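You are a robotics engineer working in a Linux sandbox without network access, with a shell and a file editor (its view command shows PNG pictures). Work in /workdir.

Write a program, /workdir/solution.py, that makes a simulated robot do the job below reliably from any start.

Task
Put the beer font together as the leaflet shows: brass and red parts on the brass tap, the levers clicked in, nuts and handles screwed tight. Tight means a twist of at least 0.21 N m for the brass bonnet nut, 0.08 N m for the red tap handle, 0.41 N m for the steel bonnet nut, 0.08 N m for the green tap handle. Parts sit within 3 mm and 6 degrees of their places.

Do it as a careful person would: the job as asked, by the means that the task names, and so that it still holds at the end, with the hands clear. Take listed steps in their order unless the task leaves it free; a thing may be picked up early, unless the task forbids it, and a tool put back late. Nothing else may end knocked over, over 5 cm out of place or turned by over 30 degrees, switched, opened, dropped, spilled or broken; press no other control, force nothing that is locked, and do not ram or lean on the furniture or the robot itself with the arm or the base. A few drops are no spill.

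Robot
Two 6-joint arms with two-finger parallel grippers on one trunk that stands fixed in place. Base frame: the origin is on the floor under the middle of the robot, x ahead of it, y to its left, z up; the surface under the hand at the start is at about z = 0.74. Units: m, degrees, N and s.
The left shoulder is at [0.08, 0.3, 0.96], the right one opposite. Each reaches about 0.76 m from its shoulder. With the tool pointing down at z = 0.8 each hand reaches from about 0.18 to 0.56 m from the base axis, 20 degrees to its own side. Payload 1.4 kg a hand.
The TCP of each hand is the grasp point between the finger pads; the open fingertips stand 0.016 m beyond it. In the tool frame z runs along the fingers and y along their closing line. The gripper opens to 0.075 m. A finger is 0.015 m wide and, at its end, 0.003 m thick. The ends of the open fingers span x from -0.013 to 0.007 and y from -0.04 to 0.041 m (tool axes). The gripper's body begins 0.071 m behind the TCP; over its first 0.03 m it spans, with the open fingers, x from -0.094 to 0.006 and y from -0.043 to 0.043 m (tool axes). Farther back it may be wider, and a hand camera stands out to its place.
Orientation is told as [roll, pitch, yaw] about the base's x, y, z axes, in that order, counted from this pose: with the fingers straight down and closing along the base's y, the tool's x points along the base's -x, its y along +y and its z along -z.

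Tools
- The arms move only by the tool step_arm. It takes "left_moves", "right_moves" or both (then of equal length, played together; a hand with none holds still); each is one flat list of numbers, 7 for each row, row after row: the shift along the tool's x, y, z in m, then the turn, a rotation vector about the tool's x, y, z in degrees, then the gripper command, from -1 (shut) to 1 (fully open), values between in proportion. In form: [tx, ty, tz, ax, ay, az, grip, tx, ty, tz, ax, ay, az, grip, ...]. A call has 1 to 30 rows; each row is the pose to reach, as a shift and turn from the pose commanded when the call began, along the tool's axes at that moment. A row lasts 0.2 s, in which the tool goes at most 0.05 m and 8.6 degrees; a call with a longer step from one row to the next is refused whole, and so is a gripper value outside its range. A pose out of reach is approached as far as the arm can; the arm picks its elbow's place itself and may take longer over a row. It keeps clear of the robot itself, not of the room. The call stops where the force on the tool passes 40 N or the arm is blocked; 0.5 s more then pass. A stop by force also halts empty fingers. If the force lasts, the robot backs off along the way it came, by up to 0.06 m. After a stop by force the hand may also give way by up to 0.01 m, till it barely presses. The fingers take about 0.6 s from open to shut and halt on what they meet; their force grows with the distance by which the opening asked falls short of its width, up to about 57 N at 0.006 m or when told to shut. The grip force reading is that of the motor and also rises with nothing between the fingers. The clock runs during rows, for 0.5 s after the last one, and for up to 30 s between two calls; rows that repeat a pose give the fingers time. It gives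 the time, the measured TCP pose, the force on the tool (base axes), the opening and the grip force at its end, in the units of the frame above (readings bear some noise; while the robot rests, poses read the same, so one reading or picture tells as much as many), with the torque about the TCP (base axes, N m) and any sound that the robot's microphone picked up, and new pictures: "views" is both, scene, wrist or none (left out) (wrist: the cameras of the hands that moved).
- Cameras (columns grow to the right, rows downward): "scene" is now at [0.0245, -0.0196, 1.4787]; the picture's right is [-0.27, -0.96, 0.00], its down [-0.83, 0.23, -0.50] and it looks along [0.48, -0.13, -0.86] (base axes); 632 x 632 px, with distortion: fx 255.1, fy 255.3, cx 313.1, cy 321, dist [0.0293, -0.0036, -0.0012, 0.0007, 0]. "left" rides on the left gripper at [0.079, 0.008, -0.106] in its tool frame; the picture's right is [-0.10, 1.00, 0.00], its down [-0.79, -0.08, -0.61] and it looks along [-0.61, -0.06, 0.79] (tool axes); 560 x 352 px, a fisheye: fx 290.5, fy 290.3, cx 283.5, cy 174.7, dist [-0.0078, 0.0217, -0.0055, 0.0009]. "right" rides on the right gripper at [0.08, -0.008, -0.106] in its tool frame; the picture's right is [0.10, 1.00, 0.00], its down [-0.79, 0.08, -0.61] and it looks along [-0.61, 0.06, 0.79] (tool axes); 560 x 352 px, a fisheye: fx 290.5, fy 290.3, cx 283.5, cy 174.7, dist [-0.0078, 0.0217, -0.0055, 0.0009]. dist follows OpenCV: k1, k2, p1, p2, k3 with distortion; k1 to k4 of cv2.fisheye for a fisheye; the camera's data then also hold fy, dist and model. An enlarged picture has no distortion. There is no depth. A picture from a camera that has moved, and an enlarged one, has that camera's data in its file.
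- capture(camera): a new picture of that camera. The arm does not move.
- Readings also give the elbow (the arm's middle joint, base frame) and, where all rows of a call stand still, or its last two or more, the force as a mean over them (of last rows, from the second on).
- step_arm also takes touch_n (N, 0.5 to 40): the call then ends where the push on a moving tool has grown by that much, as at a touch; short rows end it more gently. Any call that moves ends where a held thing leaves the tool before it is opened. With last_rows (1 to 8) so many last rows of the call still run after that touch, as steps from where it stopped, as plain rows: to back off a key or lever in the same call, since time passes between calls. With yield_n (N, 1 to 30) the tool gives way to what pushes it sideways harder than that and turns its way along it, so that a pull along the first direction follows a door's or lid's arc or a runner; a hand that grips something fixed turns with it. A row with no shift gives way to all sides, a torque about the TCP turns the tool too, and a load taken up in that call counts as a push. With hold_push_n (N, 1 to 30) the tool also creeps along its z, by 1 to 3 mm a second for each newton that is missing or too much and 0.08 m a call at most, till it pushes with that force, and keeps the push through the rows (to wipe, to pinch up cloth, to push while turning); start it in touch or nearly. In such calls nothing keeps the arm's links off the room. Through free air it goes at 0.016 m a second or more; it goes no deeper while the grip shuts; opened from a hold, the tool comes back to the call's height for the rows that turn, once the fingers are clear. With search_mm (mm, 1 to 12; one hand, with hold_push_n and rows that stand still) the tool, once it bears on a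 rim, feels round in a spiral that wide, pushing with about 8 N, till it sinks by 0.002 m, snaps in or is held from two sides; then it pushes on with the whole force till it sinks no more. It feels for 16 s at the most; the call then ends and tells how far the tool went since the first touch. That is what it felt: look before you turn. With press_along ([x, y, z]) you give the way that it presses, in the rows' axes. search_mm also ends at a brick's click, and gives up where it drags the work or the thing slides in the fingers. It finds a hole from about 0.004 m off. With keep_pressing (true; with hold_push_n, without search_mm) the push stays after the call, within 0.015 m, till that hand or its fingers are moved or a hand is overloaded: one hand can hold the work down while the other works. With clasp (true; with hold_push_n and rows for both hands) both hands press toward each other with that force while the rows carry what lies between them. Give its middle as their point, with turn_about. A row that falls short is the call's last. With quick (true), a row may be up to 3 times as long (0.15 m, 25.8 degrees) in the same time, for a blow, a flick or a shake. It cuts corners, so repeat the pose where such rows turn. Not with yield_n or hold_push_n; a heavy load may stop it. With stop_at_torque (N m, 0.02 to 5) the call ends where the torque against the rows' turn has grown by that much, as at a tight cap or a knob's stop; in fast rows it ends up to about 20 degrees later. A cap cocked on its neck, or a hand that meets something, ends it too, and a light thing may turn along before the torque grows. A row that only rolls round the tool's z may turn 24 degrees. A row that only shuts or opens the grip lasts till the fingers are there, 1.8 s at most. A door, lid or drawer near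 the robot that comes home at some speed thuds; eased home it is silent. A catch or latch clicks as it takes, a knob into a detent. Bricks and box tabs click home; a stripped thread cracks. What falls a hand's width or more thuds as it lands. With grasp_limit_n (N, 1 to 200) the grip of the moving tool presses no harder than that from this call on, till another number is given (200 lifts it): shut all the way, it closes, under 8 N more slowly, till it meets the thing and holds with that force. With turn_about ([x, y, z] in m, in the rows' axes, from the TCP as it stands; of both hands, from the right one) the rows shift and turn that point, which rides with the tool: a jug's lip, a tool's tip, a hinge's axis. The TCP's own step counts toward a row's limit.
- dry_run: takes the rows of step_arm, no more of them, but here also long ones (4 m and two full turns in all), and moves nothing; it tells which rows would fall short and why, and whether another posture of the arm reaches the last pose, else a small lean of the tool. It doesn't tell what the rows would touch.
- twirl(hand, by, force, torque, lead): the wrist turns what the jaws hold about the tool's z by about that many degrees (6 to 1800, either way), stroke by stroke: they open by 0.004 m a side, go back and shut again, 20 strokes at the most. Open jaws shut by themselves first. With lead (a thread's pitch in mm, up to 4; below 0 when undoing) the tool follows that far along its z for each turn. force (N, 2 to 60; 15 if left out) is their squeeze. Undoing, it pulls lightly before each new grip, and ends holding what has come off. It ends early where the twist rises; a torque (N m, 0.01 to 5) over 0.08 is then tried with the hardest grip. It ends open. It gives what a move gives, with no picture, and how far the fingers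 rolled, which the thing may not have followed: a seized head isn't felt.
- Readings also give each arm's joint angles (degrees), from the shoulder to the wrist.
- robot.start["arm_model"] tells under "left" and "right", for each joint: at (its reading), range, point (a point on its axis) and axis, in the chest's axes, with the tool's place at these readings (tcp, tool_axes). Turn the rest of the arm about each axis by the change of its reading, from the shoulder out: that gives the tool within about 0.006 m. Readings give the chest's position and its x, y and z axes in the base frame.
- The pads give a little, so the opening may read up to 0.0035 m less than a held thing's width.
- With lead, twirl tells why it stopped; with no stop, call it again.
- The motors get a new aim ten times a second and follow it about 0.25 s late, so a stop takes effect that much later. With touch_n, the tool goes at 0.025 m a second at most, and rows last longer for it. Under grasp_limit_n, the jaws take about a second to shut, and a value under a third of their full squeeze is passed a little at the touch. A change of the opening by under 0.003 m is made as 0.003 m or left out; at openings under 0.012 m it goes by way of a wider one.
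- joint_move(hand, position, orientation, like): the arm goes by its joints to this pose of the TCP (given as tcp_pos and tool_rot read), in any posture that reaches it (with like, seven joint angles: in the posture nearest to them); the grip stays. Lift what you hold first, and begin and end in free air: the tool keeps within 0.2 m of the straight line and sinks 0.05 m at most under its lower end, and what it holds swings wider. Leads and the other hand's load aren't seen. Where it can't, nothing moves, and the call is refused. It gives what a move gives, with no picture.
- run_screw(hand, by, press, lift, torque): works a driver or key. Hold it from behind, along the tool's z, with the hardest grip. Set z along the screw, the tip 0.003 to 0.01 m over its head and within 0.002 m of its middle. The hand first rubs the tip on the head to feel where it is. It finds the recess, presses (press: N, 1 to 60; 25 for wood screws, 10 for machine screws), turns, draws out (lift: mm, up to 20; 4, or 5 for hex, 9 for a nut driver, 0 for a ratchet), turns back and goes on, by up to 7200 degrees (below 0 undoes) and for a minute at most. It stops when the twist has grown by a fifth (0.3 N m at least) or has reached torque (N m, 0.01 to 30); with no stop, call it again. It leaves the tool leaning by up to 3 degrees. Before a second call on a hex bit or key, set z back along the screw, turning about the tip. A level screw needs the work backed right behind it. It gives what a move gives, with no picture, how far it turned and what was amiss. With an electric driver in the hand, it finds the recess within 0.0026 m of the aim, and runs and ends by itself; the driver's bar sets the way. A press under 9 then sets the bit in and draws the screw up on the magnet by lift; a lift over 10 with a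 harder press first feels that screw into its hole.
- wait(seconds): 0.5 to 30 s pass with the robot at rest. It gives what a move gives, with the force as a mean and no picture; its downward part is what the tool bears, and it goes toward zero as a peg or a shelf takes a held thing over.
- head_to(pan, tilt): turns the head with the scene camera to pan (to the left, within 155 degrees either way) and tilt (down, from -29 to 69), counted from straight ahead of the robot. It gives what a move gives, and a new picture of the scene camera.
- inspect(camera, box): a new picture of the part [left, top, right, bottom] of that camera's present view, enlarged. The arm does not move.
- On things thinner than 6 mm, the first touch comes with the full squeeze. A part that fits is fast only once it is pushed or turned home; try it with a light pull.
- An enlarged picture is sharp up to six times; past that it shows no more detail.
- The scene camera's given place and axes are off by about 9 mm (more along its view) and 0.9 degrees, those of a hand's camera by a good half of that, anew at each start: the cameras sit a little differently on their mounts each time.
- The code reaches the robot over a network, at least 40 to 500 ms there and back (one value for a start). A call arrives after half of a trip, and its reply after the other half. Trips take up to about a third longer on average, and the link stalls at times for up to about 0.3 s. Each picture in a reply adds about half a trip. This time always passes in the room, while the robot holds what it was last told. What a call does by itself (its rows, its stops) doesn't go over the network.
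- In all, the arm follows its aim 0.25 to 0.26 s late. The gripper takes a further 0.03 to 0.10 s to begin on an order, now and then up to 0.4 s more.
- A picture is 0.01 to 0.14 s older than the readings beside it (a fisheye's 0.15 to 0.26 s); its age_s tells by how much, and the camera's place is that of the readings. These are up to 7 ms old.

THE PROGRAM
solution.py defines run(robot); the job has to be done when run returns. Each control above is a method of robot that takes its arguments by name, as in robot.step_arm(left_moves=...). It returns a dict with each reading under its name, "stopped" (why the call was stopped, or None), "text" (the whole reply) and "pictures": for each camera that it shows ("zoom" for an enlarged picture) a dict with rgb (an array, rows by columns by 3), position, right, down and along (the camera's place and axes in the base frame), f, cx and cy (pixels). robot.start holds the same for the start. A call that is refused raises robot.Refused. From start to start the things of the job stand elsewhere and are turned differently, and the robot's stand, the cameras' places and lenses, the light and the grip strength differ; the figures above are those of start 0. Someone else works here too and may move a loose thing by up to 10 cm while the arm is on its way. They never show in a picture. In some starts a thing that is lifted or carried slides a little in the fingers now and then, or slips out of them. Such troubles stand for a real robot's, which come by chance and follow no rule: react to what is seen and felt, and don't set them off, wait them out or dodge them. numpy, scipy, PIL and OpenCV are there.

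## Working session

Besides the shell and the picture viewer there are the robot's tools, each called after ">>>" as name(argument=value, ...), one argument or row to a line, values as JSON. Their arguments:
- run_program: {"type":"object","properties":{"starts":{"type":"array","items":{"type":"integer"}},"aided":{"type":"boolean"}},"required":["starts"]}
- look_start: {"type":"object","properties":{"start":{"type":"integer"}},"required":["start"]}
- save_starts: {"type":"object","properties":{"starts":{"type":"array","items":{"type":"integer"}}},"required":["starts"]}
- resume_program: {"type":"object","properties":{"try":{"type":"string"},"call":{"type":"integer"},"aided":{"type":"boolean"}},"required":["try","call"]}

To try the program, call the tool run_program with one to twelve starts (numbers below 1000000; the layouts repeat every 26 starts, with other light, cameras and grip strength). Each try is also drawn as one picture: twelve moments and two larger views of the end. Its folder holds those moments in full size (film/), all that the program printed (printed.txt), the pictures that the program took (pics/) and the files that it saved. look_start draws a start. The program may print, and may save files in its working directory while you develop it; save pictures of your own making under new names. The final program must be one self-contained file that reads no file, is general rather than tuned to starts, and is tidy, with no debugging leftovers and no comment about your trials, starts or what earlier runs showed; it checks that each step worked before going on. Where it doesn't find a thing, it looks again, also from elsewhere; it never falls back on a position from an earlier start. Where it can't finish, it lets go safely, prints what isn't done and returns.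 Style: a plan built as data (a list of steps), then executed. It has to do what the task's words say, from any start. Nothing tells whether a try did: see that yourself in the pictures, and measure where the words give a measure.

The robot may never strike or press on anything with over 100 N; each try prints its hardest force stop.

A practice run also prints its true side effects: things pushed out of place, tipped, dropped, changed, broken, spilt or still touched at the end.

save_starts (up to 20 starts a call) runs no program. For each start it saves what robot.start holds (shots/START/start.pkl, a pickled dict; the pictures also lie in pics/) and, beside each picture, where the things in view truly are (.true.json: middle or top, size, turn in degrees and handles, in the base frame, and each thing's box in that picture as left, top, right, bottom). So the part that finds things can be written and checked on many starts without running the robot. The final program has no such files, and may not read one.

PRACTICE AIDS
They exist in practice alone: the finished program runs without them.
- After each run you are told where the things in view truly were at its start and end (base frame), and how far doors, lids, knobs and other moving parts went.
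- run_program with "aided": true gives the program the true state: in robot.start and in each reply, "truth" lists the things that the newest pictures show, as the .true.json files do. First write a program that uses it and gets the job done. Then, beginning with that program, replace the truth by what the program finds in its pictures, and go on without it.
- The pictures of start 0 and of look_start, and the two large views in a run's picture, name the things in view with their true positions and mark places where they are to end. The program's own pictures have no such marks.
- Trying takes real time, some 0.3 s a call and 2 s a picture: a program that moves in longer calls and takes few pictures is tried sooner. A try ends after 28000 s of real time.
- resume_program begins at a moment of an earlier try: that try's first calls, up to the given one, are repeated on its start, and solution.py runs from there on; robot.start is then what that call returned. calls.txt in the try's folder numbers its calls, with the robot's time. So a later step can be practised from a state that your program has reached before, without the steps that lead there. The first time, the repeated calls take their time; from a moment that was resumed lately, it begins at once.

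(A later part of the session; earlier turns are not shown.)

```bash
cd /workdir && wc -l src/*.py && cat mk.sh all.py go.sh nt.sh && cat src/a_core.py
```

```text
   259 src/a_core.py
   132 src/b_calib.py
   344 src/c_motion.py
   269 src/d_vision.py
    53 src/e_models.py
   295 src/f_scene.py
   305 src/g_plan.py
   613 src/h_job.py
  2270 total
#!/bin/bash
cat src/[a-x]_*.py dev.py $1 > solution.py
def main(robot):
    Job(robot).execute(PLAN)
#!/bin/bash
# go.sh RUN K FIXED [END] : build a resume experiment, print the call number
cat > e12.py <<X
def main(robot):
    global ATTEMPTS
    ${STRICT-ATTEMPTS=1;Job.recover=lambda *s:None}
    load_state(robot,'$1',$2,'$3').execute(PLAN[$2:$4])
X
./mk.sh e12.py; python3 -c "import ast,pickle;ast.parse(open('solution.py').read());print('call',pickle.load(open('runs/$1/state$2.pkl','rb'))['n'])"
#!/bin/bash
# nt.sh RUN [lo hi] : notes without the small stuff
grep -v "fit register\|fit look_at\|fit observe\|fit height\|settle miss" runs/$1/notes.txt | awk -v lo=${2:-0} -v hi=${3:-99999} '{n=substr($1,2)+0} n>=lo&&n<=hi' | sed 's/  */ /g;s/\[ /[/g;s/ \]/]/g' | cut -c1-${W:-150}
"""Assemble a two-tap beer font with two arms.

The robot maps the bench with its head camera, calibrates both arms against that map, and then works
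through PLAN. Lengths are in metres and angles in radians unless a name says otherwise. A pose is a
4 x 4 matrix in the base frame.
"""
import contextlib
import itertools
from dataclasses import dataclass

import cv2
import numpy as np
from scipy import ndimage
from scipy.optimize import least_squares
from scipy.spatial import ConvexHull
from scipy.spatial.distance import cdist
from scipy.spatial.transform import Rotation

MM = 0.001
DEG = np.pi / 180
TABLE = 0.74
UP = np.array([0.0, 0.0, 1.0])
TOOL_DOWN = np.diag([-1.0, 1.0, -1.0])
FULL_GAP = 0.075


class Trouble(Exception):
    """A step did not work out."""


# ---------------------------------------------------------------------------------------------- geometry

def unit(v):
    v = np.asarray(v, float)
    return v / np.maximum(np.linalg.norm(v, axis=-1, keepdims=True), 1e-12)


def wrap(angle):
    return (angle + np.pi) % (2 * np.pi) - np.pi


def rotation(vector):
    return Rotation.from_rotvec(np.array(vector, float)).as_matrix()


def rotation_vector(matrix):
    return Rotation.from_matrix(matrix).as_rotvec()


def about(axis, angle):
    """Rotation matrices about the coordinate axis 0, 1 or 2, for any array of angles."""
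    angle = np.asarray(angle, float)
    i, j = (axis + 1) % 3, (axis + 2) % 3
    out = np.zeros(angle.shape + (3, 3))
    out[..., axis, axis] = 1
    out[..., i, i] = out[..., j, j] = np.cos(angle)
    out[..., j, i] = np.sin(angle)
    out[..., i, j] = -np.sin(angle)
    return out


def pose(position=(0, 0, 0), axes=np.eye(3)):
    position, axes = np.asarray(position, float), np.asarray(axes, float)
    out = np.zeros(np.broadcast_shapes(position.shape[:-1], axes.shape[:-2]) + (4, 4))
    out[..., :3, :3], out[..., :3, 3], out[..., 3, 3] = axes, position, 1
    return out


def small_pose(six):
    return pose(six[:3], rotation(six[3:]))


def inverse(frame):
    back = np.swapaxes(frame[..., :3, :3], -1, -2)
    return pose(-np.einsum('...ij,...j->...i', back, frame[..., :3, 3]), back)


def apply(frame, points):
    """Points (n x 3, or one) carried by one pose or by each of many."""
    points = np.asarray(points, float)
    if points.ndim == 1:
        return frame[..., :3, :3] @ points + frame[..., :3, 3]
    return points @ np.swapaxes(frame[..., :3, :3], -1, -2) + frame[..., None, :3, 3]


def shifted(frame, shift):
    return pose(frame[..., :3, 3] + shift, frame[..., :3, :3])


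def turned(frame, centre, matrix):
    return pose(centre + np.einsum('...ij,...j->...i', matrix, frame[..., :3, 3] - centre), matrix @ frame[..., :3, :3])


def along(position, axis):
    """A pose whose z axis is the given one."""
    axis = unit(axis)
    side = unit(np.cross(UP if abs(axis[2]) < 0.7 else [1, 0, 0], axis))
    return pose(position, np.array([np.cross(side, axis), side, axis]).T)


def tool_axes(heading, lean):
    """The fingers lean from straight down toward the heading; they close along a level line."""
    return about(2, heading) @ about(1, -np.asarray(lean)) @ TOOL_DOWN


def line(start, end, step=0.02, turn=6 * DEG):
    """Evenly spaced poses after start, up to end."""
    shift, spin = end[:3, 3] - start[:3, 3], rotation_vector(end[:3, :3] @ start[:3, :3].T)
    count = int(max(1, np.ceil(np.linalg.norm(shift) / step), np.ceil(np.linalg.norm(spin) / turn)))
    share = np.arange(1, count + 1)[:, None] / count
    return pose(start[:3, 3] + share * shift, rotation(share * spin) @ start[:3, :3])


class Arm:
    """Closed-form kinematics: a turning base, three parallel pitch joints and a two-joint wrist."""
    JOINTS = [0, 1, 3, 4, 5, 6]
    HOME = np.radians([0, 0, 90, 90, 90, 0])

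    def __init__(self, start, side):
        model = start['arm_model'][side]
        at = np.radians(model['at'])[self.JOINTS]
        axes = unit(np.array(model['axis'])[self.JOINTS])
        points = np.array(model['point'])[self.JOINTS] + np.round(start['chest position'], 3)
        self.limits = np.radians(model['range'])[self.JOINTS]
        frame, home_points, home_axes = np.eye(4), [], []
        for point, axis, change in zip(points, axes, self.HOME - at):
            home_points.append(apply(frame, point))
            home_axes.append(frame[:3, :3] @ axis)
            frame = frame @ turned(np.eye(4), point, rotation(axis * change))
        base, shoulder, elbow, knuckle, side_joint, roll_joint = home_points
        wrist = np.array([roll_joint[0], base[1], side_joint[2]])
        flat = np.array([1, 0, 1])
        self.signs = np.sign([home_axes[0][2], home_axes[4][0], home_axes[5][2]])
        self.base = base
        self.links = [(b - a) * flat for a, b in zip((base, shoulder, elbow, knuckle), (shoulder, elbow, knuckle, wrist))]
        self.reach = TOOL_DOWN.T @ ((apply(frame, np.array(model['tcp']) + np.round(start['chest position'], 3)) - wrist) * flat)

    def chain(self, q):
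        """The poses of the four links, at shoulder, elbow, knuckle and wrist, and the pose of the tool."""
        d = np.asarray(q) - self.HOME
        yaw = about(2, self.signs[0] * d[..., 0])
        pitch, place, links = 0 * d[..., 0], self.base, []
        for k, link in enumerate(self.links):
            pitch = pitch + (d[..., k] if k else 0)
            axes = yaw @ about(1, pitch)
            place = place + axes @ link
            links.append(pose(place, axes))
        axes = axes @ about(0, self.signs[1] * d[..., 4]) @ about(2, self.signs[2] * d[..., 5]) @ TOOL_DOWN
        return links, pose(place + axes @ self.reach, axes)

    def forward(self, q):
        return self.chain(q)[1]

    def levers(self, q):
        """The lever of the hand's weight about each joint."""
        links, tool = self.chain(q)
        weight = apply(tool, np.array([-0.03, 0, -0.13]))
        axes = [link[..., :3, 1] for link in links[:3]] + [self.signs[1] * links[3][..., :3, 0]]
        levers = [(np.cross(UP, weight - link[..., :3, 3]) * axis).sum(-1) for link, axis in zip(links, axes)]
        return np.stack([0 * levers[0], *levers, 0 * levers[0]], -1)

    def jacobian(self, q):
        """How the tool shifts and turns with each joint, for each of some postures."""
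        here, there = self.forward(q)[:, None], self.forward(q[:, None] + 1e-5 * np.eye(6))
        spin = (there @ inverse(here))[..., [2, 0, 1], [1, 2, 0]]
        return np.swapaxes(np.concatenate([(there - here)[..., :3, 3], spin], -1), 1, 2) / 1e-5

    def solve(self, tool):
        """Joint angles for tool poses; where the arm is too short, it stretches toward them."""
        wrist = apply(tool, -self.reach) - self.base
        yaw = np.arctan2(wrist[..., 1], wrist[..., 0])
        m = about(2, -yaw) @ tool[..., :3, :3] @ TOOL_DOWN
        pitch = np.arctan2(m[..., 0, 2], m[..., 2, 2])
        side = np.arcsin(np.clip(-m[..., 1, 2], -1, 1))
        roll = np.arctan2(m[..., 1, 0], m[..., 1, 1])
        first, upper, fore, last = (link[2] + 1j * link[0] for link in self.links)
        span = wrist[..., 2] + 1j * np.hypot(wrist[..., 0], wrist[..., 1]) - first - last * np.exp(1j * pitch)
        cosine = (abs(span) ** 2 - abs(upper) ** 2 - abs(fore) ** 2) / (2 * abs(upper) * abs(fore))
        elbow = np.arccos(np.clip(cosine, -1, np.cos(4 * DEG))) - np.angle(fore / upper)
        shoulder = np.angle(span / (upper + fore * np.exp(1j * elbow)))
        return self.HOME + np.stack([self.signs[0] * yaw, shoulder, elbow, pitch - shoulder - elbow,
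                                     self.signs[1] * side, self.signs[2] * roll], -1)

    def slack(self, q):
        """The least angle left to a joint's limit, to a stretched elbow or to a wrist over the base; negative where out of reach."""
        low = self.limits[:, 0].copy()
        low[2] = 34 * DEG
        wrist = self.chain(q)[0][3]
        ahead = np.linalg.det(np.stack([wrist[..., :2, 3] - self.base[:2], wrist[..., :2, 1]], -1))
        return np.minimum(np.minimum(q - low, self.limits[:, 1] - q).min(-1), 4 * (ahead - 0.04))


class View:
    """A picture with its lens and its camera's pose (x right, y down, z along the view)."""

    def __init__(self, picture):
        self.rgb = np.ascontiguousarray(picture['rgb'])
        self.told = pose(picture['position'], Rotation.from_matrix(
            np.array([picture['right'], picture['down'], picture['along']]).T).as_matrix())
        self.frame = self.told
        self.focal = np.array([picture['f'], picture.get('fy', picture['f'])], float)
        self.centre = np.array([picture['cx'], picture['cy']], float)
        self.model = picture.get('model')
        self.dist = np.array(picture.get('dist', ()), float)
        self.fields, self.screens = {}, []

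    @property
    def position(self):
        return self.frame[:3, 3]

    @property
    def size(self):
        return np.array(self.rgb.shape[1::-1])

    def shift(self, shift):
        """Move the camera, and with it the things that block its view."""
        self.frame = shifted(self.frame, shift)
        self.screens = [np.c_[faces[:, :3], faces[:, 3] - faces[:, :3] @ shift] for faces in self.screens]

    def project(self, points, frame=None):
        frame = self.frame if frame is None else frame
        local = (points - frame[:3, 3]) @ frame[:3, :3]
        flat = local[..., :2] / np.maximum(local[..., 2:], 1e-4)
        r2 = (flat ** 2).sum(-1, keepdims=True)
        if self.model == 'fisheye':
            angle = np.arctan(np.sqrt(r2 + 1e-12))
            flat = flat * angle * np.polyval(np.r_[self.dist[::-1], 1], angle ** 2) / np.sqrt(r2 + 1e-12)
        elif self.model:
            k1, k2, p1, p2, k3 = self.dist
            x, y, r2 = flat[..., :1], flat[..., 1:], np.minimum(r2, 4)
            flat = flat * np.polyval([k3, k2, k1, 1], r2) + np.concatenate(
                [2 * p1 * x * y + p2 * (r2 + 2 * x * x), 2 * p2 * x * y + p1 * (r2 + 2 * y * y)], -1)
        return flat * self.focal + self.centre

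    def rays(self, pixels):
        pixels = np.asarray(pixels, float)
        flat = (pixels - self.centre) / self.focal
        if self.model:
            undistort = cv2.fisheye.undistortPoints if self.model == 'fisheye' else cv2.undistortPoints
            flat = undistort(flat.reshape(-1, 1, 2), np.eye(3), self.dist).reshape(pixels.shape)
        return unit(np.concatenate([flat, np.ones_like(flat[..., :1])], -1) @ self.frame[:3, :3].T)

    def on_level(self, pixels, height):
        return at_height(self.position, self.rays(pixels), height)

    def inside(self, pixels, margin=0):
        return ((pixels >= margin) & (pixels <= self.size - 1 - margin)).all(-1)


def at_height(origin, rays, height):
    return origin + rays * (height - origin[2]) / rays[..., 2:]


def sample(image, pixels):
    """Bilinear samples of an image at an array of pixel places."""
    flat = np.clip(pixels, -1e4, 1e4).reshape(-1, 2).astype(np.float32)
    padded = np.resize(flat, (-(-len(flat) // 1024), 1024, 2))
    out = cv2.remap(image, padded, None, cv2.INTER_LINEAR, borderMode=cv2.BORDER_REPLICATE)
    return out.reshape((-1,) + image.shape[2:])[:len(flat)].reshape(pixels.shape[:-1] + image.shape[2:])
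```

```bash
cd /workdir && cat src/b_calib.py src/c_motion.py
```

```text
# ---------------------------------------------------------------------------------------------- calibration

CAMERA_SLACK = np.array([3 * MM, 3 * MM, 5 * MM, 0.3 * DEG, 0.3 * DEG, 0.3 * DEG])
HEAD_SLACK = 1.8 * CAMERA_SLACK
JOINT_SLACK = 3 * DEG
FLEX = np.array([0, 0.005, 0.02, 0.13, 0.12, 0])
FLEX_SLACK = np.array([1e-6, 0.01, 0.025, 0.05, 0.05, 1e-6])
GEAR_PLAY = np.radians([0.1, 0.08, 0.06, 0.1, 0.25, 0.15])


class BenchMap(View):
    """Pictures from one place laid flat on the bench, as if taken straight down: x grows upward, y to the left."""

    def __init__(self, views, middle, half, step, area=None):
        self.head, self.step, self.high = views[0].frame, step, np.add(middle[:2], half)
        rows, columns = 4 * (np.array(half) / step / 2).astype(int)
        self.points = self.place(np.stack(np.meshgrid(np.arange(columns), np.arange(rows)), -1)).astype(np.float32)
        total, weight = np.zeros((rows, columns, 3), np.float32), np.zeros((rows, columns, 1), np.float32)
        for view in views:
            pixels = cv2.resize(view.project(cv2.resize(self.points, None, fx=0.25, fy=0.25)).astype(np.float32), (columns, rows))
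            share = np.clip(np.minimum(pixels, view.size - 1 - pixels).min(-1, keepdims=True), 0, 20) * (view.focal[0] / 1000) ** 4
            total += cv2.remap(cv2.GaussianBlur(view.rgb, (0, 0), 0.5 * step * view.focal[0]), pixels, None, cv2.INTER_LINEAR) * share
            weight += share
        eye, coarse = self.head[:3, 3], self.points[::4, ::4]
        blocked = screened(views[0].screens, coarse.reshape(-1, 3), eye).reshape(coarse.shape[:2])
        if area is not None:
            blocked |= area.distance(coarse) > 0
        self.seen = cv2.erode(np.float32(weight[..., 0] > 0) * np.kron(~blocked, np.ones((4, 4), np.float32)), np.ones((9, 9), np.uint8))
        cy, cx = (self.high - eye[:2]) / step
        super().__init__(dict(rgb=total / np.maximum(weight, 1e-9), position=eye, right=(0, -1, 0), down=(-1, 0, 0), along=(0, 0, -1),
                              f=(eye[2] - TABLE) / step, cx=cx, cy=cy))

    def place(self, pixels):
        flat = self.high - self.step * np.asarray(pixels)[..., ::-1]
        return np.concatenate([flat, np.full_like(flat[..., :1], TABLE)], -1)


def grain(rgb):
    grey = np.log(rgb.astype(np.float32).mean(-1) + 10)
    return cv2.GaussianBlur(grey, (0, 0), 1.0) - cv2.GaussianBlur(grey, (0, 0), 6)


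def looks_like_wood(rgb):
    red, green, blue = np.moveaxis(rgb.astype(np.float32) + 1, -1, 0)
    return (red > 45) & (red > 1.25 * blue) & (green > 0.45 * red) & (green < red)


def match_grain(bench, view, radius, frame):
    """Pixels of a hand camera's picture and the places on the bench map that show the same wood."""
    offset = bench.points - frame[:3, 3]
    near = (offset @ frame[:3, 2] > 0.03) & (np.linalg.norm(offset, axis=-1) < 0.5)
    pixels = np.full(near.shape + (2,), -10, np.float32)
    pixels[near] = view.project(bench.points[near], frame)
    flat = cv2.remap(view.rgb, pixels, None, cv2.INTER_LINEAR)
    half, pitch = (24, 16) if radius > 10 else (16, 14)
    clean = cv2.blur(looks_like_wood(flat).astype(np.float32), (2 * half + 9, 2 * half + 9)) > 0.96
    mine, theirs = grain(flat), cv2.copyMakeBorder(grain(bench.rgb), *[radius] * 4, cv2.BORDER_CONSTANT)
    seen, places = [], []
    for row, column in half + pitch * np.argwhere(clean[half:-half:pitch, half:-half:pitch]):
        score = cv2.matchTemplate(theirs[row - half:row + half + 2 * radius + 1, column - half:column + half + 2 * radius + 1],
                                  mine[row - half:row + half + 1, column - half:column + half + 1], cv2.TM_CCOEFF_NORMED)
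        _, best, _, (i, j) = cv2.minMaxLoc(score)
        if best > 0.55 and 0 < i < 2 * radius and 0 < j < 2 * radius:
            seen.append(pixels[row, column])
            places.append([column - radius + i + summit(score[j, i - 1:i + 2]), row - radius + j + summit(score[j - 1:j + 2, i])])
    return np.reshape(seen, (-1, 2)), bench.place(np.reshape(places, (-1, 2)))


def summit(three):
    """Where the parabola through three evenly spaced values peaks, counted from the middle one."""
    before, middle, after = np.moveaxis(three, -1, 0)
    return np.clip(0.5 * (before - after) / np.minimum(before + after - 2 * middle, -1e-9), -0.5, 0.5)


def sight_bench(bench, view):
    """Matches between a hand camera's picture and the bench map that agree on one camera pose, or None."""
    change, slack = np.zeros(6), np.array([0.02] * 3 + [0.08] * 3)
    for radius, scales in ((36, (12, 4)), (9, (1.5,)), (4, (0.7,))):
        seen, places = match_grain(bench, view, radius, view.frame @ small_pose(change))
        if len(seen) < 15:
            return None
        for scale in scales:
            fit = least_squares(lambda x: np.r_[(view.project(places, view.frame @ small_pose(x)) - seen).ravel(), x / slack],
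                                change, loss='cauchy', f_scale=scale, x_scale=slack)
            change = fit.x
    good = np.flatnonzero(np.linalg.norm(fit.fun[:-6].reshape(-1, 2), axis=1) < 1.0)
    if len(good) < max(30, 0.5 * len(seen)):
        return None
    good = good[np.linspace(0, len(good) - 1, min(len(good), 70)).astype(int)]
    return seen[good], unit(places[good] - bench.position) @ bench.head[:3, :3]


class Calibration:
    """What is wrong in the readings: the joints' zeros, their give under the hand's weight, and the seats of the cameras."""

    def __init__(self, arms):
        self.arms = arms
        self.head, self.flex = np.zeros(6), FLEX
        self.zeros = {side: np.zeros(6) for side in arms}
        self.seats = {side: np.zeros(6) for side in arms}
        self.sights, self.tips = [], {}

    def error(self, side, q):
        """By how much the joints stand off their readings."""
        return self.zeros[side] + self.flex * self.arms[side].levers(q)

    def correction(self, side, q):
        """The pose that takes what rides on the hand from where it is read to where it is."""
        arm = self.arms[side]
        return arm.forward(q + self.error(side, q)) @ inverse(arm.forward(q))

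    def fit(self, head_told):
        """Adjust all to the sights of the bench and to where each camera sees the tool's point; returns the root mean square miss in pixels."""
        sides = list(self.arms)
        slack = np.concatenate([HEAD_SLACK, FLEX_SLACK] + [np.r_[[JOINT_SLACK] * 6, CAMERA_SLACK]] * 2 + [GEAR_PLAY] * len(self.sights))
        fixed = [(self.arms[side].levers(q), inverse(self.arms[side].forward(q)) @ view.told) for side, q, view, _, _ in self.sights]

        def misses(x):
            self.head, flex, *rest = (x * slack).reshape(-1, 6)
            self.flex, self.zeros, self.seats = FLEX + flex, dict(zip(sides, rest[0:4:2])), dict(zip(sides, rest[1:4:2]))
            head, seats, out = head_told @ small_pose(self.head), {side: small_pose(self.seats[side]) for side in sides}, []
            for (side, q, view, seen, rays), (levers, mount), play in zip(self.sights, fixed, rest[4:]):
                frame = self.arms[side].forward(q + self.zeros[side] + self.flex * levers + play) @ mount @ seats[side]
                out.append((view.project(at_height(head[:3, 3], rays @ head[:3, :3].T, TABLE), frame) - seen).ravel() / 0.6)
            out += [apply(mount @ seats[side], seen) / (0.1 * MM) for side, (mount, seen) in self.tips.items()]
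            return np.concatenate(out + [x])

        start = np.concatenate([self.head, self.flex - FLEX] + [np.r_[self.zeros[s], self.seats[s]] for s in sides] + [np.zeros(6 * len(self.sights))])
        left = misses(least_squares(misses, start / slack, loss='soft_l1', f_scale=2, ftol=1e-4).x)
        return 0.6 * np.sqrt(np.mean(left[:-len(slack)] ** 2))


# ---------------------------------------------------------------------------------------------- motion

STIFFNESS = np.array([200, 300, 350, 14, 14, 20])
RUN_UP = np.radians([0.6, 1.2, 1.5, 1.5, 1.2, 1.2])
FAR = 0.03


@dataclass
class Solid:
    """A box, or a drum about its z axis, swollen by a radius; with two zero sides it is a rod."""
    frame: np.ndarray
    half: np.ndarray
    radius: float = 0.0
    drum: bool = False

    def __post_init__(self):
        self.extent = abs(self.frame[:3, :3]) @ self.half + self.radius

    def distance(self, points):
        local = abs((points - self.frame[:3, 3]) @ self.frame[:3, :3])
        if self.drum:
            local[..., 0], local[..., 1] = np.hypot(local[..., 0], local[..., 1]), 0
        over = local - self.half
        return np.linalg.norm(np.maximum(over, 0), axis=-1) + np.minimum(over.max(-1), 0) - self.radius

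    def room(self, points, radii):
        return self.distance(points) - radii


class Top(Solid):
    """A table or the base of the font. Its height is well known and a touch does no harm, so less room to it will do."""

    def room(self, points, radii):
        return 4 * super().room(points, radii) + 8 * MM


def block(frame, low, high, radius=0.0, kind=Solid):
    """A solid between two corners, given in millimetres in a frame."""
    low, high = np.multiply(low, MM), np.multiply(high, MM)
    return kind(frame @ pose((low + high) / 2), np.maximum((high - low) / 2 - radius * MM, 0), radius * MM)


def rod(frame, start, end, radius):
    start, end = np.multiply(start, MM), np.multiply(end, MM)
    return Solid(frame @ along((start + end) / 2, end - start), np.array([0, 0, np.linalg.norm(end - start) / 2]), radius * MM)


FINGER = ((16, -5, 2), (10, -12, 4), (3, -18, 6), (-5, -25, 8), (-14, -34, 11), (-25, -45, 17), (-38, -62, 25), (-50, -99, 36), (-67, -99, 36))


def finger(gap, way, cuts=FINGER):
    """Points in millimetres on one finger, from cuts across it: z, the x of its slanted edge, and its thickness."""
    return [(x, way * (gap / MM / 2 + y), z, 0) for z, back, thick in cuts for x in np.linspace(7, back, 2 + int(-back / 14)) for y in (0, thick)]


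def finger_balls(gap):
    return np.array(finger(gap, 1) + finger(gap, -1)) * MM


# Rows of x, y, z and radius, with a margin, in the axes of the tool and of the arm's links.
HAND_BALLS = MM * np.array([(x, y, -80, 18) for x in (-88, -58, -28, -4) for y in (-34, -12, 12, 34)]
                           + [(-44, 0, z, 38) for z in (-110, -140, -175)] + [(-88, 0, -110, 22)]
                           + [(x, 0, -124, 14) for x in (0, 20, 40, 60)] + [(85, y, -120, 21) for y in (-9, 9)])
LINK_BALLS = {1: MM * np.array([(0, 0, z, 48) for z in range(-240, 1, 48)]),
              2: MM * np.array([(x, 0, 0, 44) for x in range(-240, 1, 40)]),
              3: MM * np.array([(50, 0, 0, 42), (72, 0, 0, 49), (20, 0, 45, 34)])}


def screen(balls, margin=0.7 * MM):
    """The faces of the convex hull around some balls, as something that blocks a camera's view."""
    points = balls[:, None, :3] + (balls[:, None, 3:] + margin) * unit(list(itertools.product((-1, 1), repeat=3))) * 1.3
    return ConvexHull(points.reshape(-1, 3)).equations


def screened(screens, points, eye):
    blocked = np.zeros(len(points), bool)
    for faces in screens:
        there, here = points @ faces[:, :3].T + faces[:, 3], faces[:, :3] @ eye + faces[:, 3]
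        share = there / (there - here + 1e-12)
        entry, leave = np.where(there > here, share, 0).max(1), np.where(there < here, share, 1).min(1)
        blocked |= (np.maximum(entry, 0) < np.minimum(leave, 1)) & (here > 0).any()
    return blocked


def distances(frames, balls, solids):
    """How far some balls that ride on a frame stay from each solid (columns), for each of many frames (rows); FAR at the most."""
    points = apply(frames, balls[:, :3])
    least = np.full((len(frames), len(solids)), FAR)
    low, high = (points - balls[:, 3:]).min(-2) - FAR, (points + balls[:, 3:]).max(-2) + FAR
    for k, solid in enumerate(solids):
        near = ((solid.frame[:3, 3] + solid.extent > low) & (solid.frame[:3, 3] - solid.extent < high)).all(-1)
        if near.any():
            least[near, k] = solid.room(points[near], balls[:, 3]).min(-1, initial=FAR)
    return least


def least_distance(frames, points, solids):
    return distances(frames, np.c_[points, np.zeros(len(points))], solids).min(1, initial=FAR)


class Link:
    """The robot's controls, with the newest of each reading kept."""

    def __init__(self, robot):
        self.robot = robot
        self.readings, self.sounds = dict(robot.start), []

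    def call(self, control, **arguments):
        reply = getattr(self.robot, control)(**arguments)
        self.readings.update(reply)
        if reply.get('heard'):
            self.sounds.append(str(reply['heard']))
        return reply

    def pause(self):
        """Let the arms come to rest, so that the next picture shows them where they are read."""
        self.call('wait', seconds=0.5)


class Hand:
    """One arm with its gripper and camera. Poses given and returned are true ones, not the motors' readings."""

    def __init__(self, link, side, calibration):
        self.link, self.side, self.calibration = link, side, calibration
        self.arm = calibration.arms[side]
        self.grip, self.aim = 1.0, self.read
        self.lens = View(link.robot.start['pictures'][side])
        self.mount = inverse(self.read) @ self.lens.told
        self.reset_aim()

    def reading(self, name):
        return np.array(self.link.readings[f'{self.side}_{name}'], float)

    @property
    def q(self):
        return np.radians(self.reading('joint angles'))[Arm.JOINTS]

    @property
    def read(self):
        return pose(self.reading('tcp_pos'), Rotation.from_euler('xyz', self.reading('tool_rot'), degrees=True).as_matrix() @ TOOL_DOWN)

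    @property
    def tool(self):
        return self.calibration.correction(self.side, self.q) @ self.read

    @property
    def gap(self):
        return float(self.reading('finger_gap'))

    def joints(self, tools):
        """The motors' angles that bring the tool to these poses."""
        q = self.arm.solve(tools)
        return q - self.calibration.error(self.side, q)

    def tools(self, q):
        return self.arm.forward(q + self.calibration.error(self.side, q))

    def slack(self, tools):
        return self.arm.slack(self.joints(tools))

    def clearances(self, tools, gap, solids, load=None):
        """How far fingers, hand, arm and load stay from each solid, and lastly the hand from its own arm, at each pose."""
        links = self.arm.chain(self.arm.solve(tools))[0]
        riders = [(tools, finger_balls(gap)), (tools, HAND_BALLS), (links[2], LINK_BALLS[2]), (links[3], LINK_BALLS[3])]
        least = np.min([distances(*rider, solids) for rider in riders + ([] if load is None else [(tools, load)])], 0)
        own = rod(np.eye(4), (0, 0, -330), (0, 0, -60), 50).distance(apply(inverse(links[1]) @ tools, HAND_BALLS[:, :3]))
        return np.c_[least, (own - HAND_BALLS[:, 3]).min(-1, initial=FAR)]

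    def clearance(self, tools, gap, solids):
        return self.clearances(tools, gap, solids).min(1)

    def solids(self):
        """This arm as something for the other one to keep clear of."""
        links, tool = self.arm.chain(self.arm.solve(self.tool))
        return [rod(links[1], (0, 0, -330), (0, 0, 0), 60), rod(links[2], (-245, 0, 0), (0, 0, 0), 55),
                rod(links[3], (0, 0, 0), (75, 0, 0), 55), block(tool, (-110, -65, -210), (110, 65, 25))]

    def follow(self, tools, lead=0.0, **options):
        """Aim at the poses in turn, a row each; lead is by how much the joints are aimed beyond them."""
        return self.send(self.joints(np.reshape(tools, (-1, 4, 4))) + lead, **options)

    def give(self, forces):
        """How far the soft joints give way to each of some forces on the tool."""
        return np.atleast_2d(forces) @ self.arm.jacobian(self.q[None])[0, :3] / STIFFNESS

    def press(self, forces):
        """Push with the forces in turn, a row each, and then ease off."""
        return self.send(self.arm.solve(self.aim) + self.give([*forces, (0, 0, 0)]))

    @property
    def lead(self):
        """By how much the joints are aimed beyond where sag and friction have left them."""
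        return self.arm.solve(self.aim) - self.joints(self.tool)

    def send(self, q, **options):
        """Pass through aims that are given as the motors' angles; returns why the arm stopped short, or None."""
        aims = self.arm.forward(np.clip(q, *(self.arm.limits + [DEG, -DEG]).T))
        aims = np.concatenate([line(a, b, 0.045, 8.2 * DEG) for a, b in zip([self.aim, *aims], aims)])
        for first in range(0, len(aims), 30):
            steps = inverse(self.aim) @ aims[first:first + 30]
            stop = self.step(np.c_[steps[:, :3, 3], np.degrees(rotation_vector(steps[:, :3, :3]))], **options)
            if stop:
                return stop
            self.aim = aims[first:first + 30][-1]
        return None

    def step(self, moves, **options):
        """Send rows of shifts and turns with the present grip; returns why the arm stopped short, or None."""
        rows = np.c_[moves, np.full(len(moves), self.grip)]
        reply = self.link.call('step_arm', **{f'{self.side}_moves': rows.ravel().tolist()}, **options)
        stop = reply['stopped'] or 'out of reach' in reply['text'] and 'out of reach'
        if stop:
            self.reset_aim()
        return stop or None

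    def reset_aim(self):
        """Rows count from the last aim, so set that to a known pose: the one that is read now."""
        self.aim = self.read
        with contextlib.suppress(self.link.robot.Refused):
            self.link.call('joint_move', hand=self.side, position=self.reading('tcp_pos').tolist(),
                           orientation=self.reading('tool_rot').tolist(), like=self.reading('joint angles').tolist())

    def move(self, goal, step=0.02):
        """Go straight to a pose, keeping the present lead, which makes up for sag and friction."""
        unhindered(self.follow(line(self.tool, goal, step), self.lead))

    def come_down(self, goal, lead=0.0):
        """Reach a pose from just above it. Each joint comes from the same side every time, so friction leaves the same miss."""
        q = self.joints(goal)
        back = self.joints(shifted(goal, UP * 10 * MM)) - q
        back = np.where(back < 0, -1, 1) * np.maximum(abs(back), RUN_UP)
        sways = self.arm.jacobian(q[None])[0, :3]
        back[[0, 4, 5]] = RUN_UP[[0, 4, 5]] * [1, -np.sign(sways[:, 0] @ sways[:, 4]), 1]
        unhindered(self.send(q + lead + np.outer([1, 1, 0.75, 0.5, 0.3, 0.12, 0], back)))

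    def work_fingers(self, grip, rows, **options):
        """Set the grip while the arm stands still, once more if that call is cut short."""
        self.grip = float(np.clip(grip, -1, 1))
        if self.step(np.zeros((rows, 6)), **options):
            self.step(np.zeros((rows, 6)), **options)

    def open(self, gap):
        self.work_fingers(2 * gap / FULL_GAP - 1, 2)

    def squeeze(self, force):
        self.work_fingers(-1, 3, grasp_limit_n=force)

    def route(self, goal, gap, solids, load=None, margin=0.015):
        """Poses along a free way to the goal, found by joining random waypoints to both ends; or None."""
        ends = np.array([self.q, self.joints(goal)])
        room = self.clearances(self.tools(ends), gap, solids, load) - 2 * MM
        room = np.minimum(room, np.maximum(room.min(1, keepdims=True), 5 * MM))

        def between(a, b):
            return np.linspace(a, b, 2 + int(abs(b - a).sum() / (3 * DEG)))

        def free(a, b):
            q = between(a, b)
            needed = np.minimum(margin, (room + 0.02 * abs(q[:, None] - ends).sum(-1, keepdims=True)).min(1))
            return all((self.clearances(self.tools(q[::k]), gap, solids, load) >= needed[::k]).all() for k in (6, 1))

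        random, trees = np.random.default_rng(0), [[[ends[0]]], [[ends[1]]]]
        for attempt in range(400):
            spread = min(attempt, 60) * 0.5 * DEG
            via = ends[0] + random.random() * (ends[1] - ends[0]) + spread * (random.normal(size=6) - [0, 0.8, 0.4, 0, 0, 0])
            if attempt and self.arm.slack(via) < 3 * DEG:
                continue
            nearest = [min(tree, key=lambda way: abs(way[-1] - via).sum()) for tree in trees]
            joined = [free(way[-1], via) for way in nearest]
            if all(joined):
                way = nearest[0] + [via] + nearest[1][::-1]
                return np.concatenate([thin_out(self.tools(between(a, b))) for a, b in zip(way, way[1:])])
            for tree, way, ok in zip(trees, nearest, joined):
                if ok:
                    tree.append(way + [via])
        return None

    def look(self, point=None, half=0.05):
        """A picture from the hand's camera: all of its view, or what lies within half of a point."""
        if point is None:
            view = View(self.link.call('capture', camera=self.side)['pictures'][self.side])
        else:
            box = zoom_box(self.lens, self.camera(self.tool), point, half)
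            view = View(self.link.call('inspect', camera=self.side, box=box)['pictures']['zoom'])
        view.frame, view.screens = self.camera(self.tool), self.screens(self.tool)[:5]
        return view

    def has_in_view(self, tools, point):
        return self.lens.inside(self.lens.project(apply(inverse(self.camera(tools)), point), np.eye(4)))

    def screens(self, tool):
        """Fingers, palm, wrist and arm as things that block a camera's view."""
        pieces = [finger(self.gap, way, cuts) for way in (1, -1) for cuts in (FINGER[:6], FINGER[5:])]
        pieces += [[(x, y, z, 0) for x in (-99, 7) for y in (-46, 46) for z in (-67, -92)], [(-44, 0, z, 32) for z in (-110, -190)]]
        pieces = [np.c_[apply(tool, piece[:, :3]), piece[:, 3]] for piece in (np.array(piece) * MM for piece in pieces)]
        joints = np.array([[*link[:3, 3], 0.045] for link in self.arm.chain(self.arm.solve(tool))[0]])
        return [screen(piece) for piece in pieces + [joints[k:k + 2] for k in range(3)]]

    def camera(self, tools):
        return tools @ self.mount @ small_pose(self.calibration.seats[self.side])


class Head:
    """The scene camera, turned to the bench once and left there."""

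    def __init__(self, link, calibration):
        self.link, self.calibration = link, calibration
        self.lens = View(link.call('head_to', pan=0, tilt=60)['pictures']['scene'])

    @property
    def frame(self):
        return self.lens.told @ small_pose(self.calibration.head)

    def look(self, point=None, half=None):
        if point is None:
            view = View(self.link.call('capture', camera='scene')['pictures']['scene'])
        else:
            view = View(self.link.call('inspect', camera='scene', box=zoom_box(self.lens, self.frame, point, half))['pictures']['zoom'])
        view.frame = self.frame
        return view


def unhindered(stop):
    if stop:
        raise Trouble(f'the arm did not get there: {stop}')


def thin_out(tools, step=0.04, turn=8 * DEG):
    """As few of some closely spaced poses as a row's limits allow, with both ends."""
    kept = [tools[0]]
    for tool, following in zip(tools, tools[1:]):
        change = inverse(kept[-1]) @ following
        if np.linalg.norm(change[:3, 3]) > step or np.linalg.norm(rotation_vector(change[:3, :3])) > turn:
            kept.append(tool)
    return np.array(kept + [tools[-1]])


def zoom_box(lens, frame, point, half):
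    middle = lens.project(np.asarray(point, float), frame)
    reach = min(lens.focal[0] * half / np.linalg.norm(point - frame[:3, 3]), lens.size.min() / 2 - 1)
    middle = np.clip(middle, reach, lens.size - 1 - reach)
    return [int(round(v)) for v in (*(middle - reach), *(middle + reach))]
```

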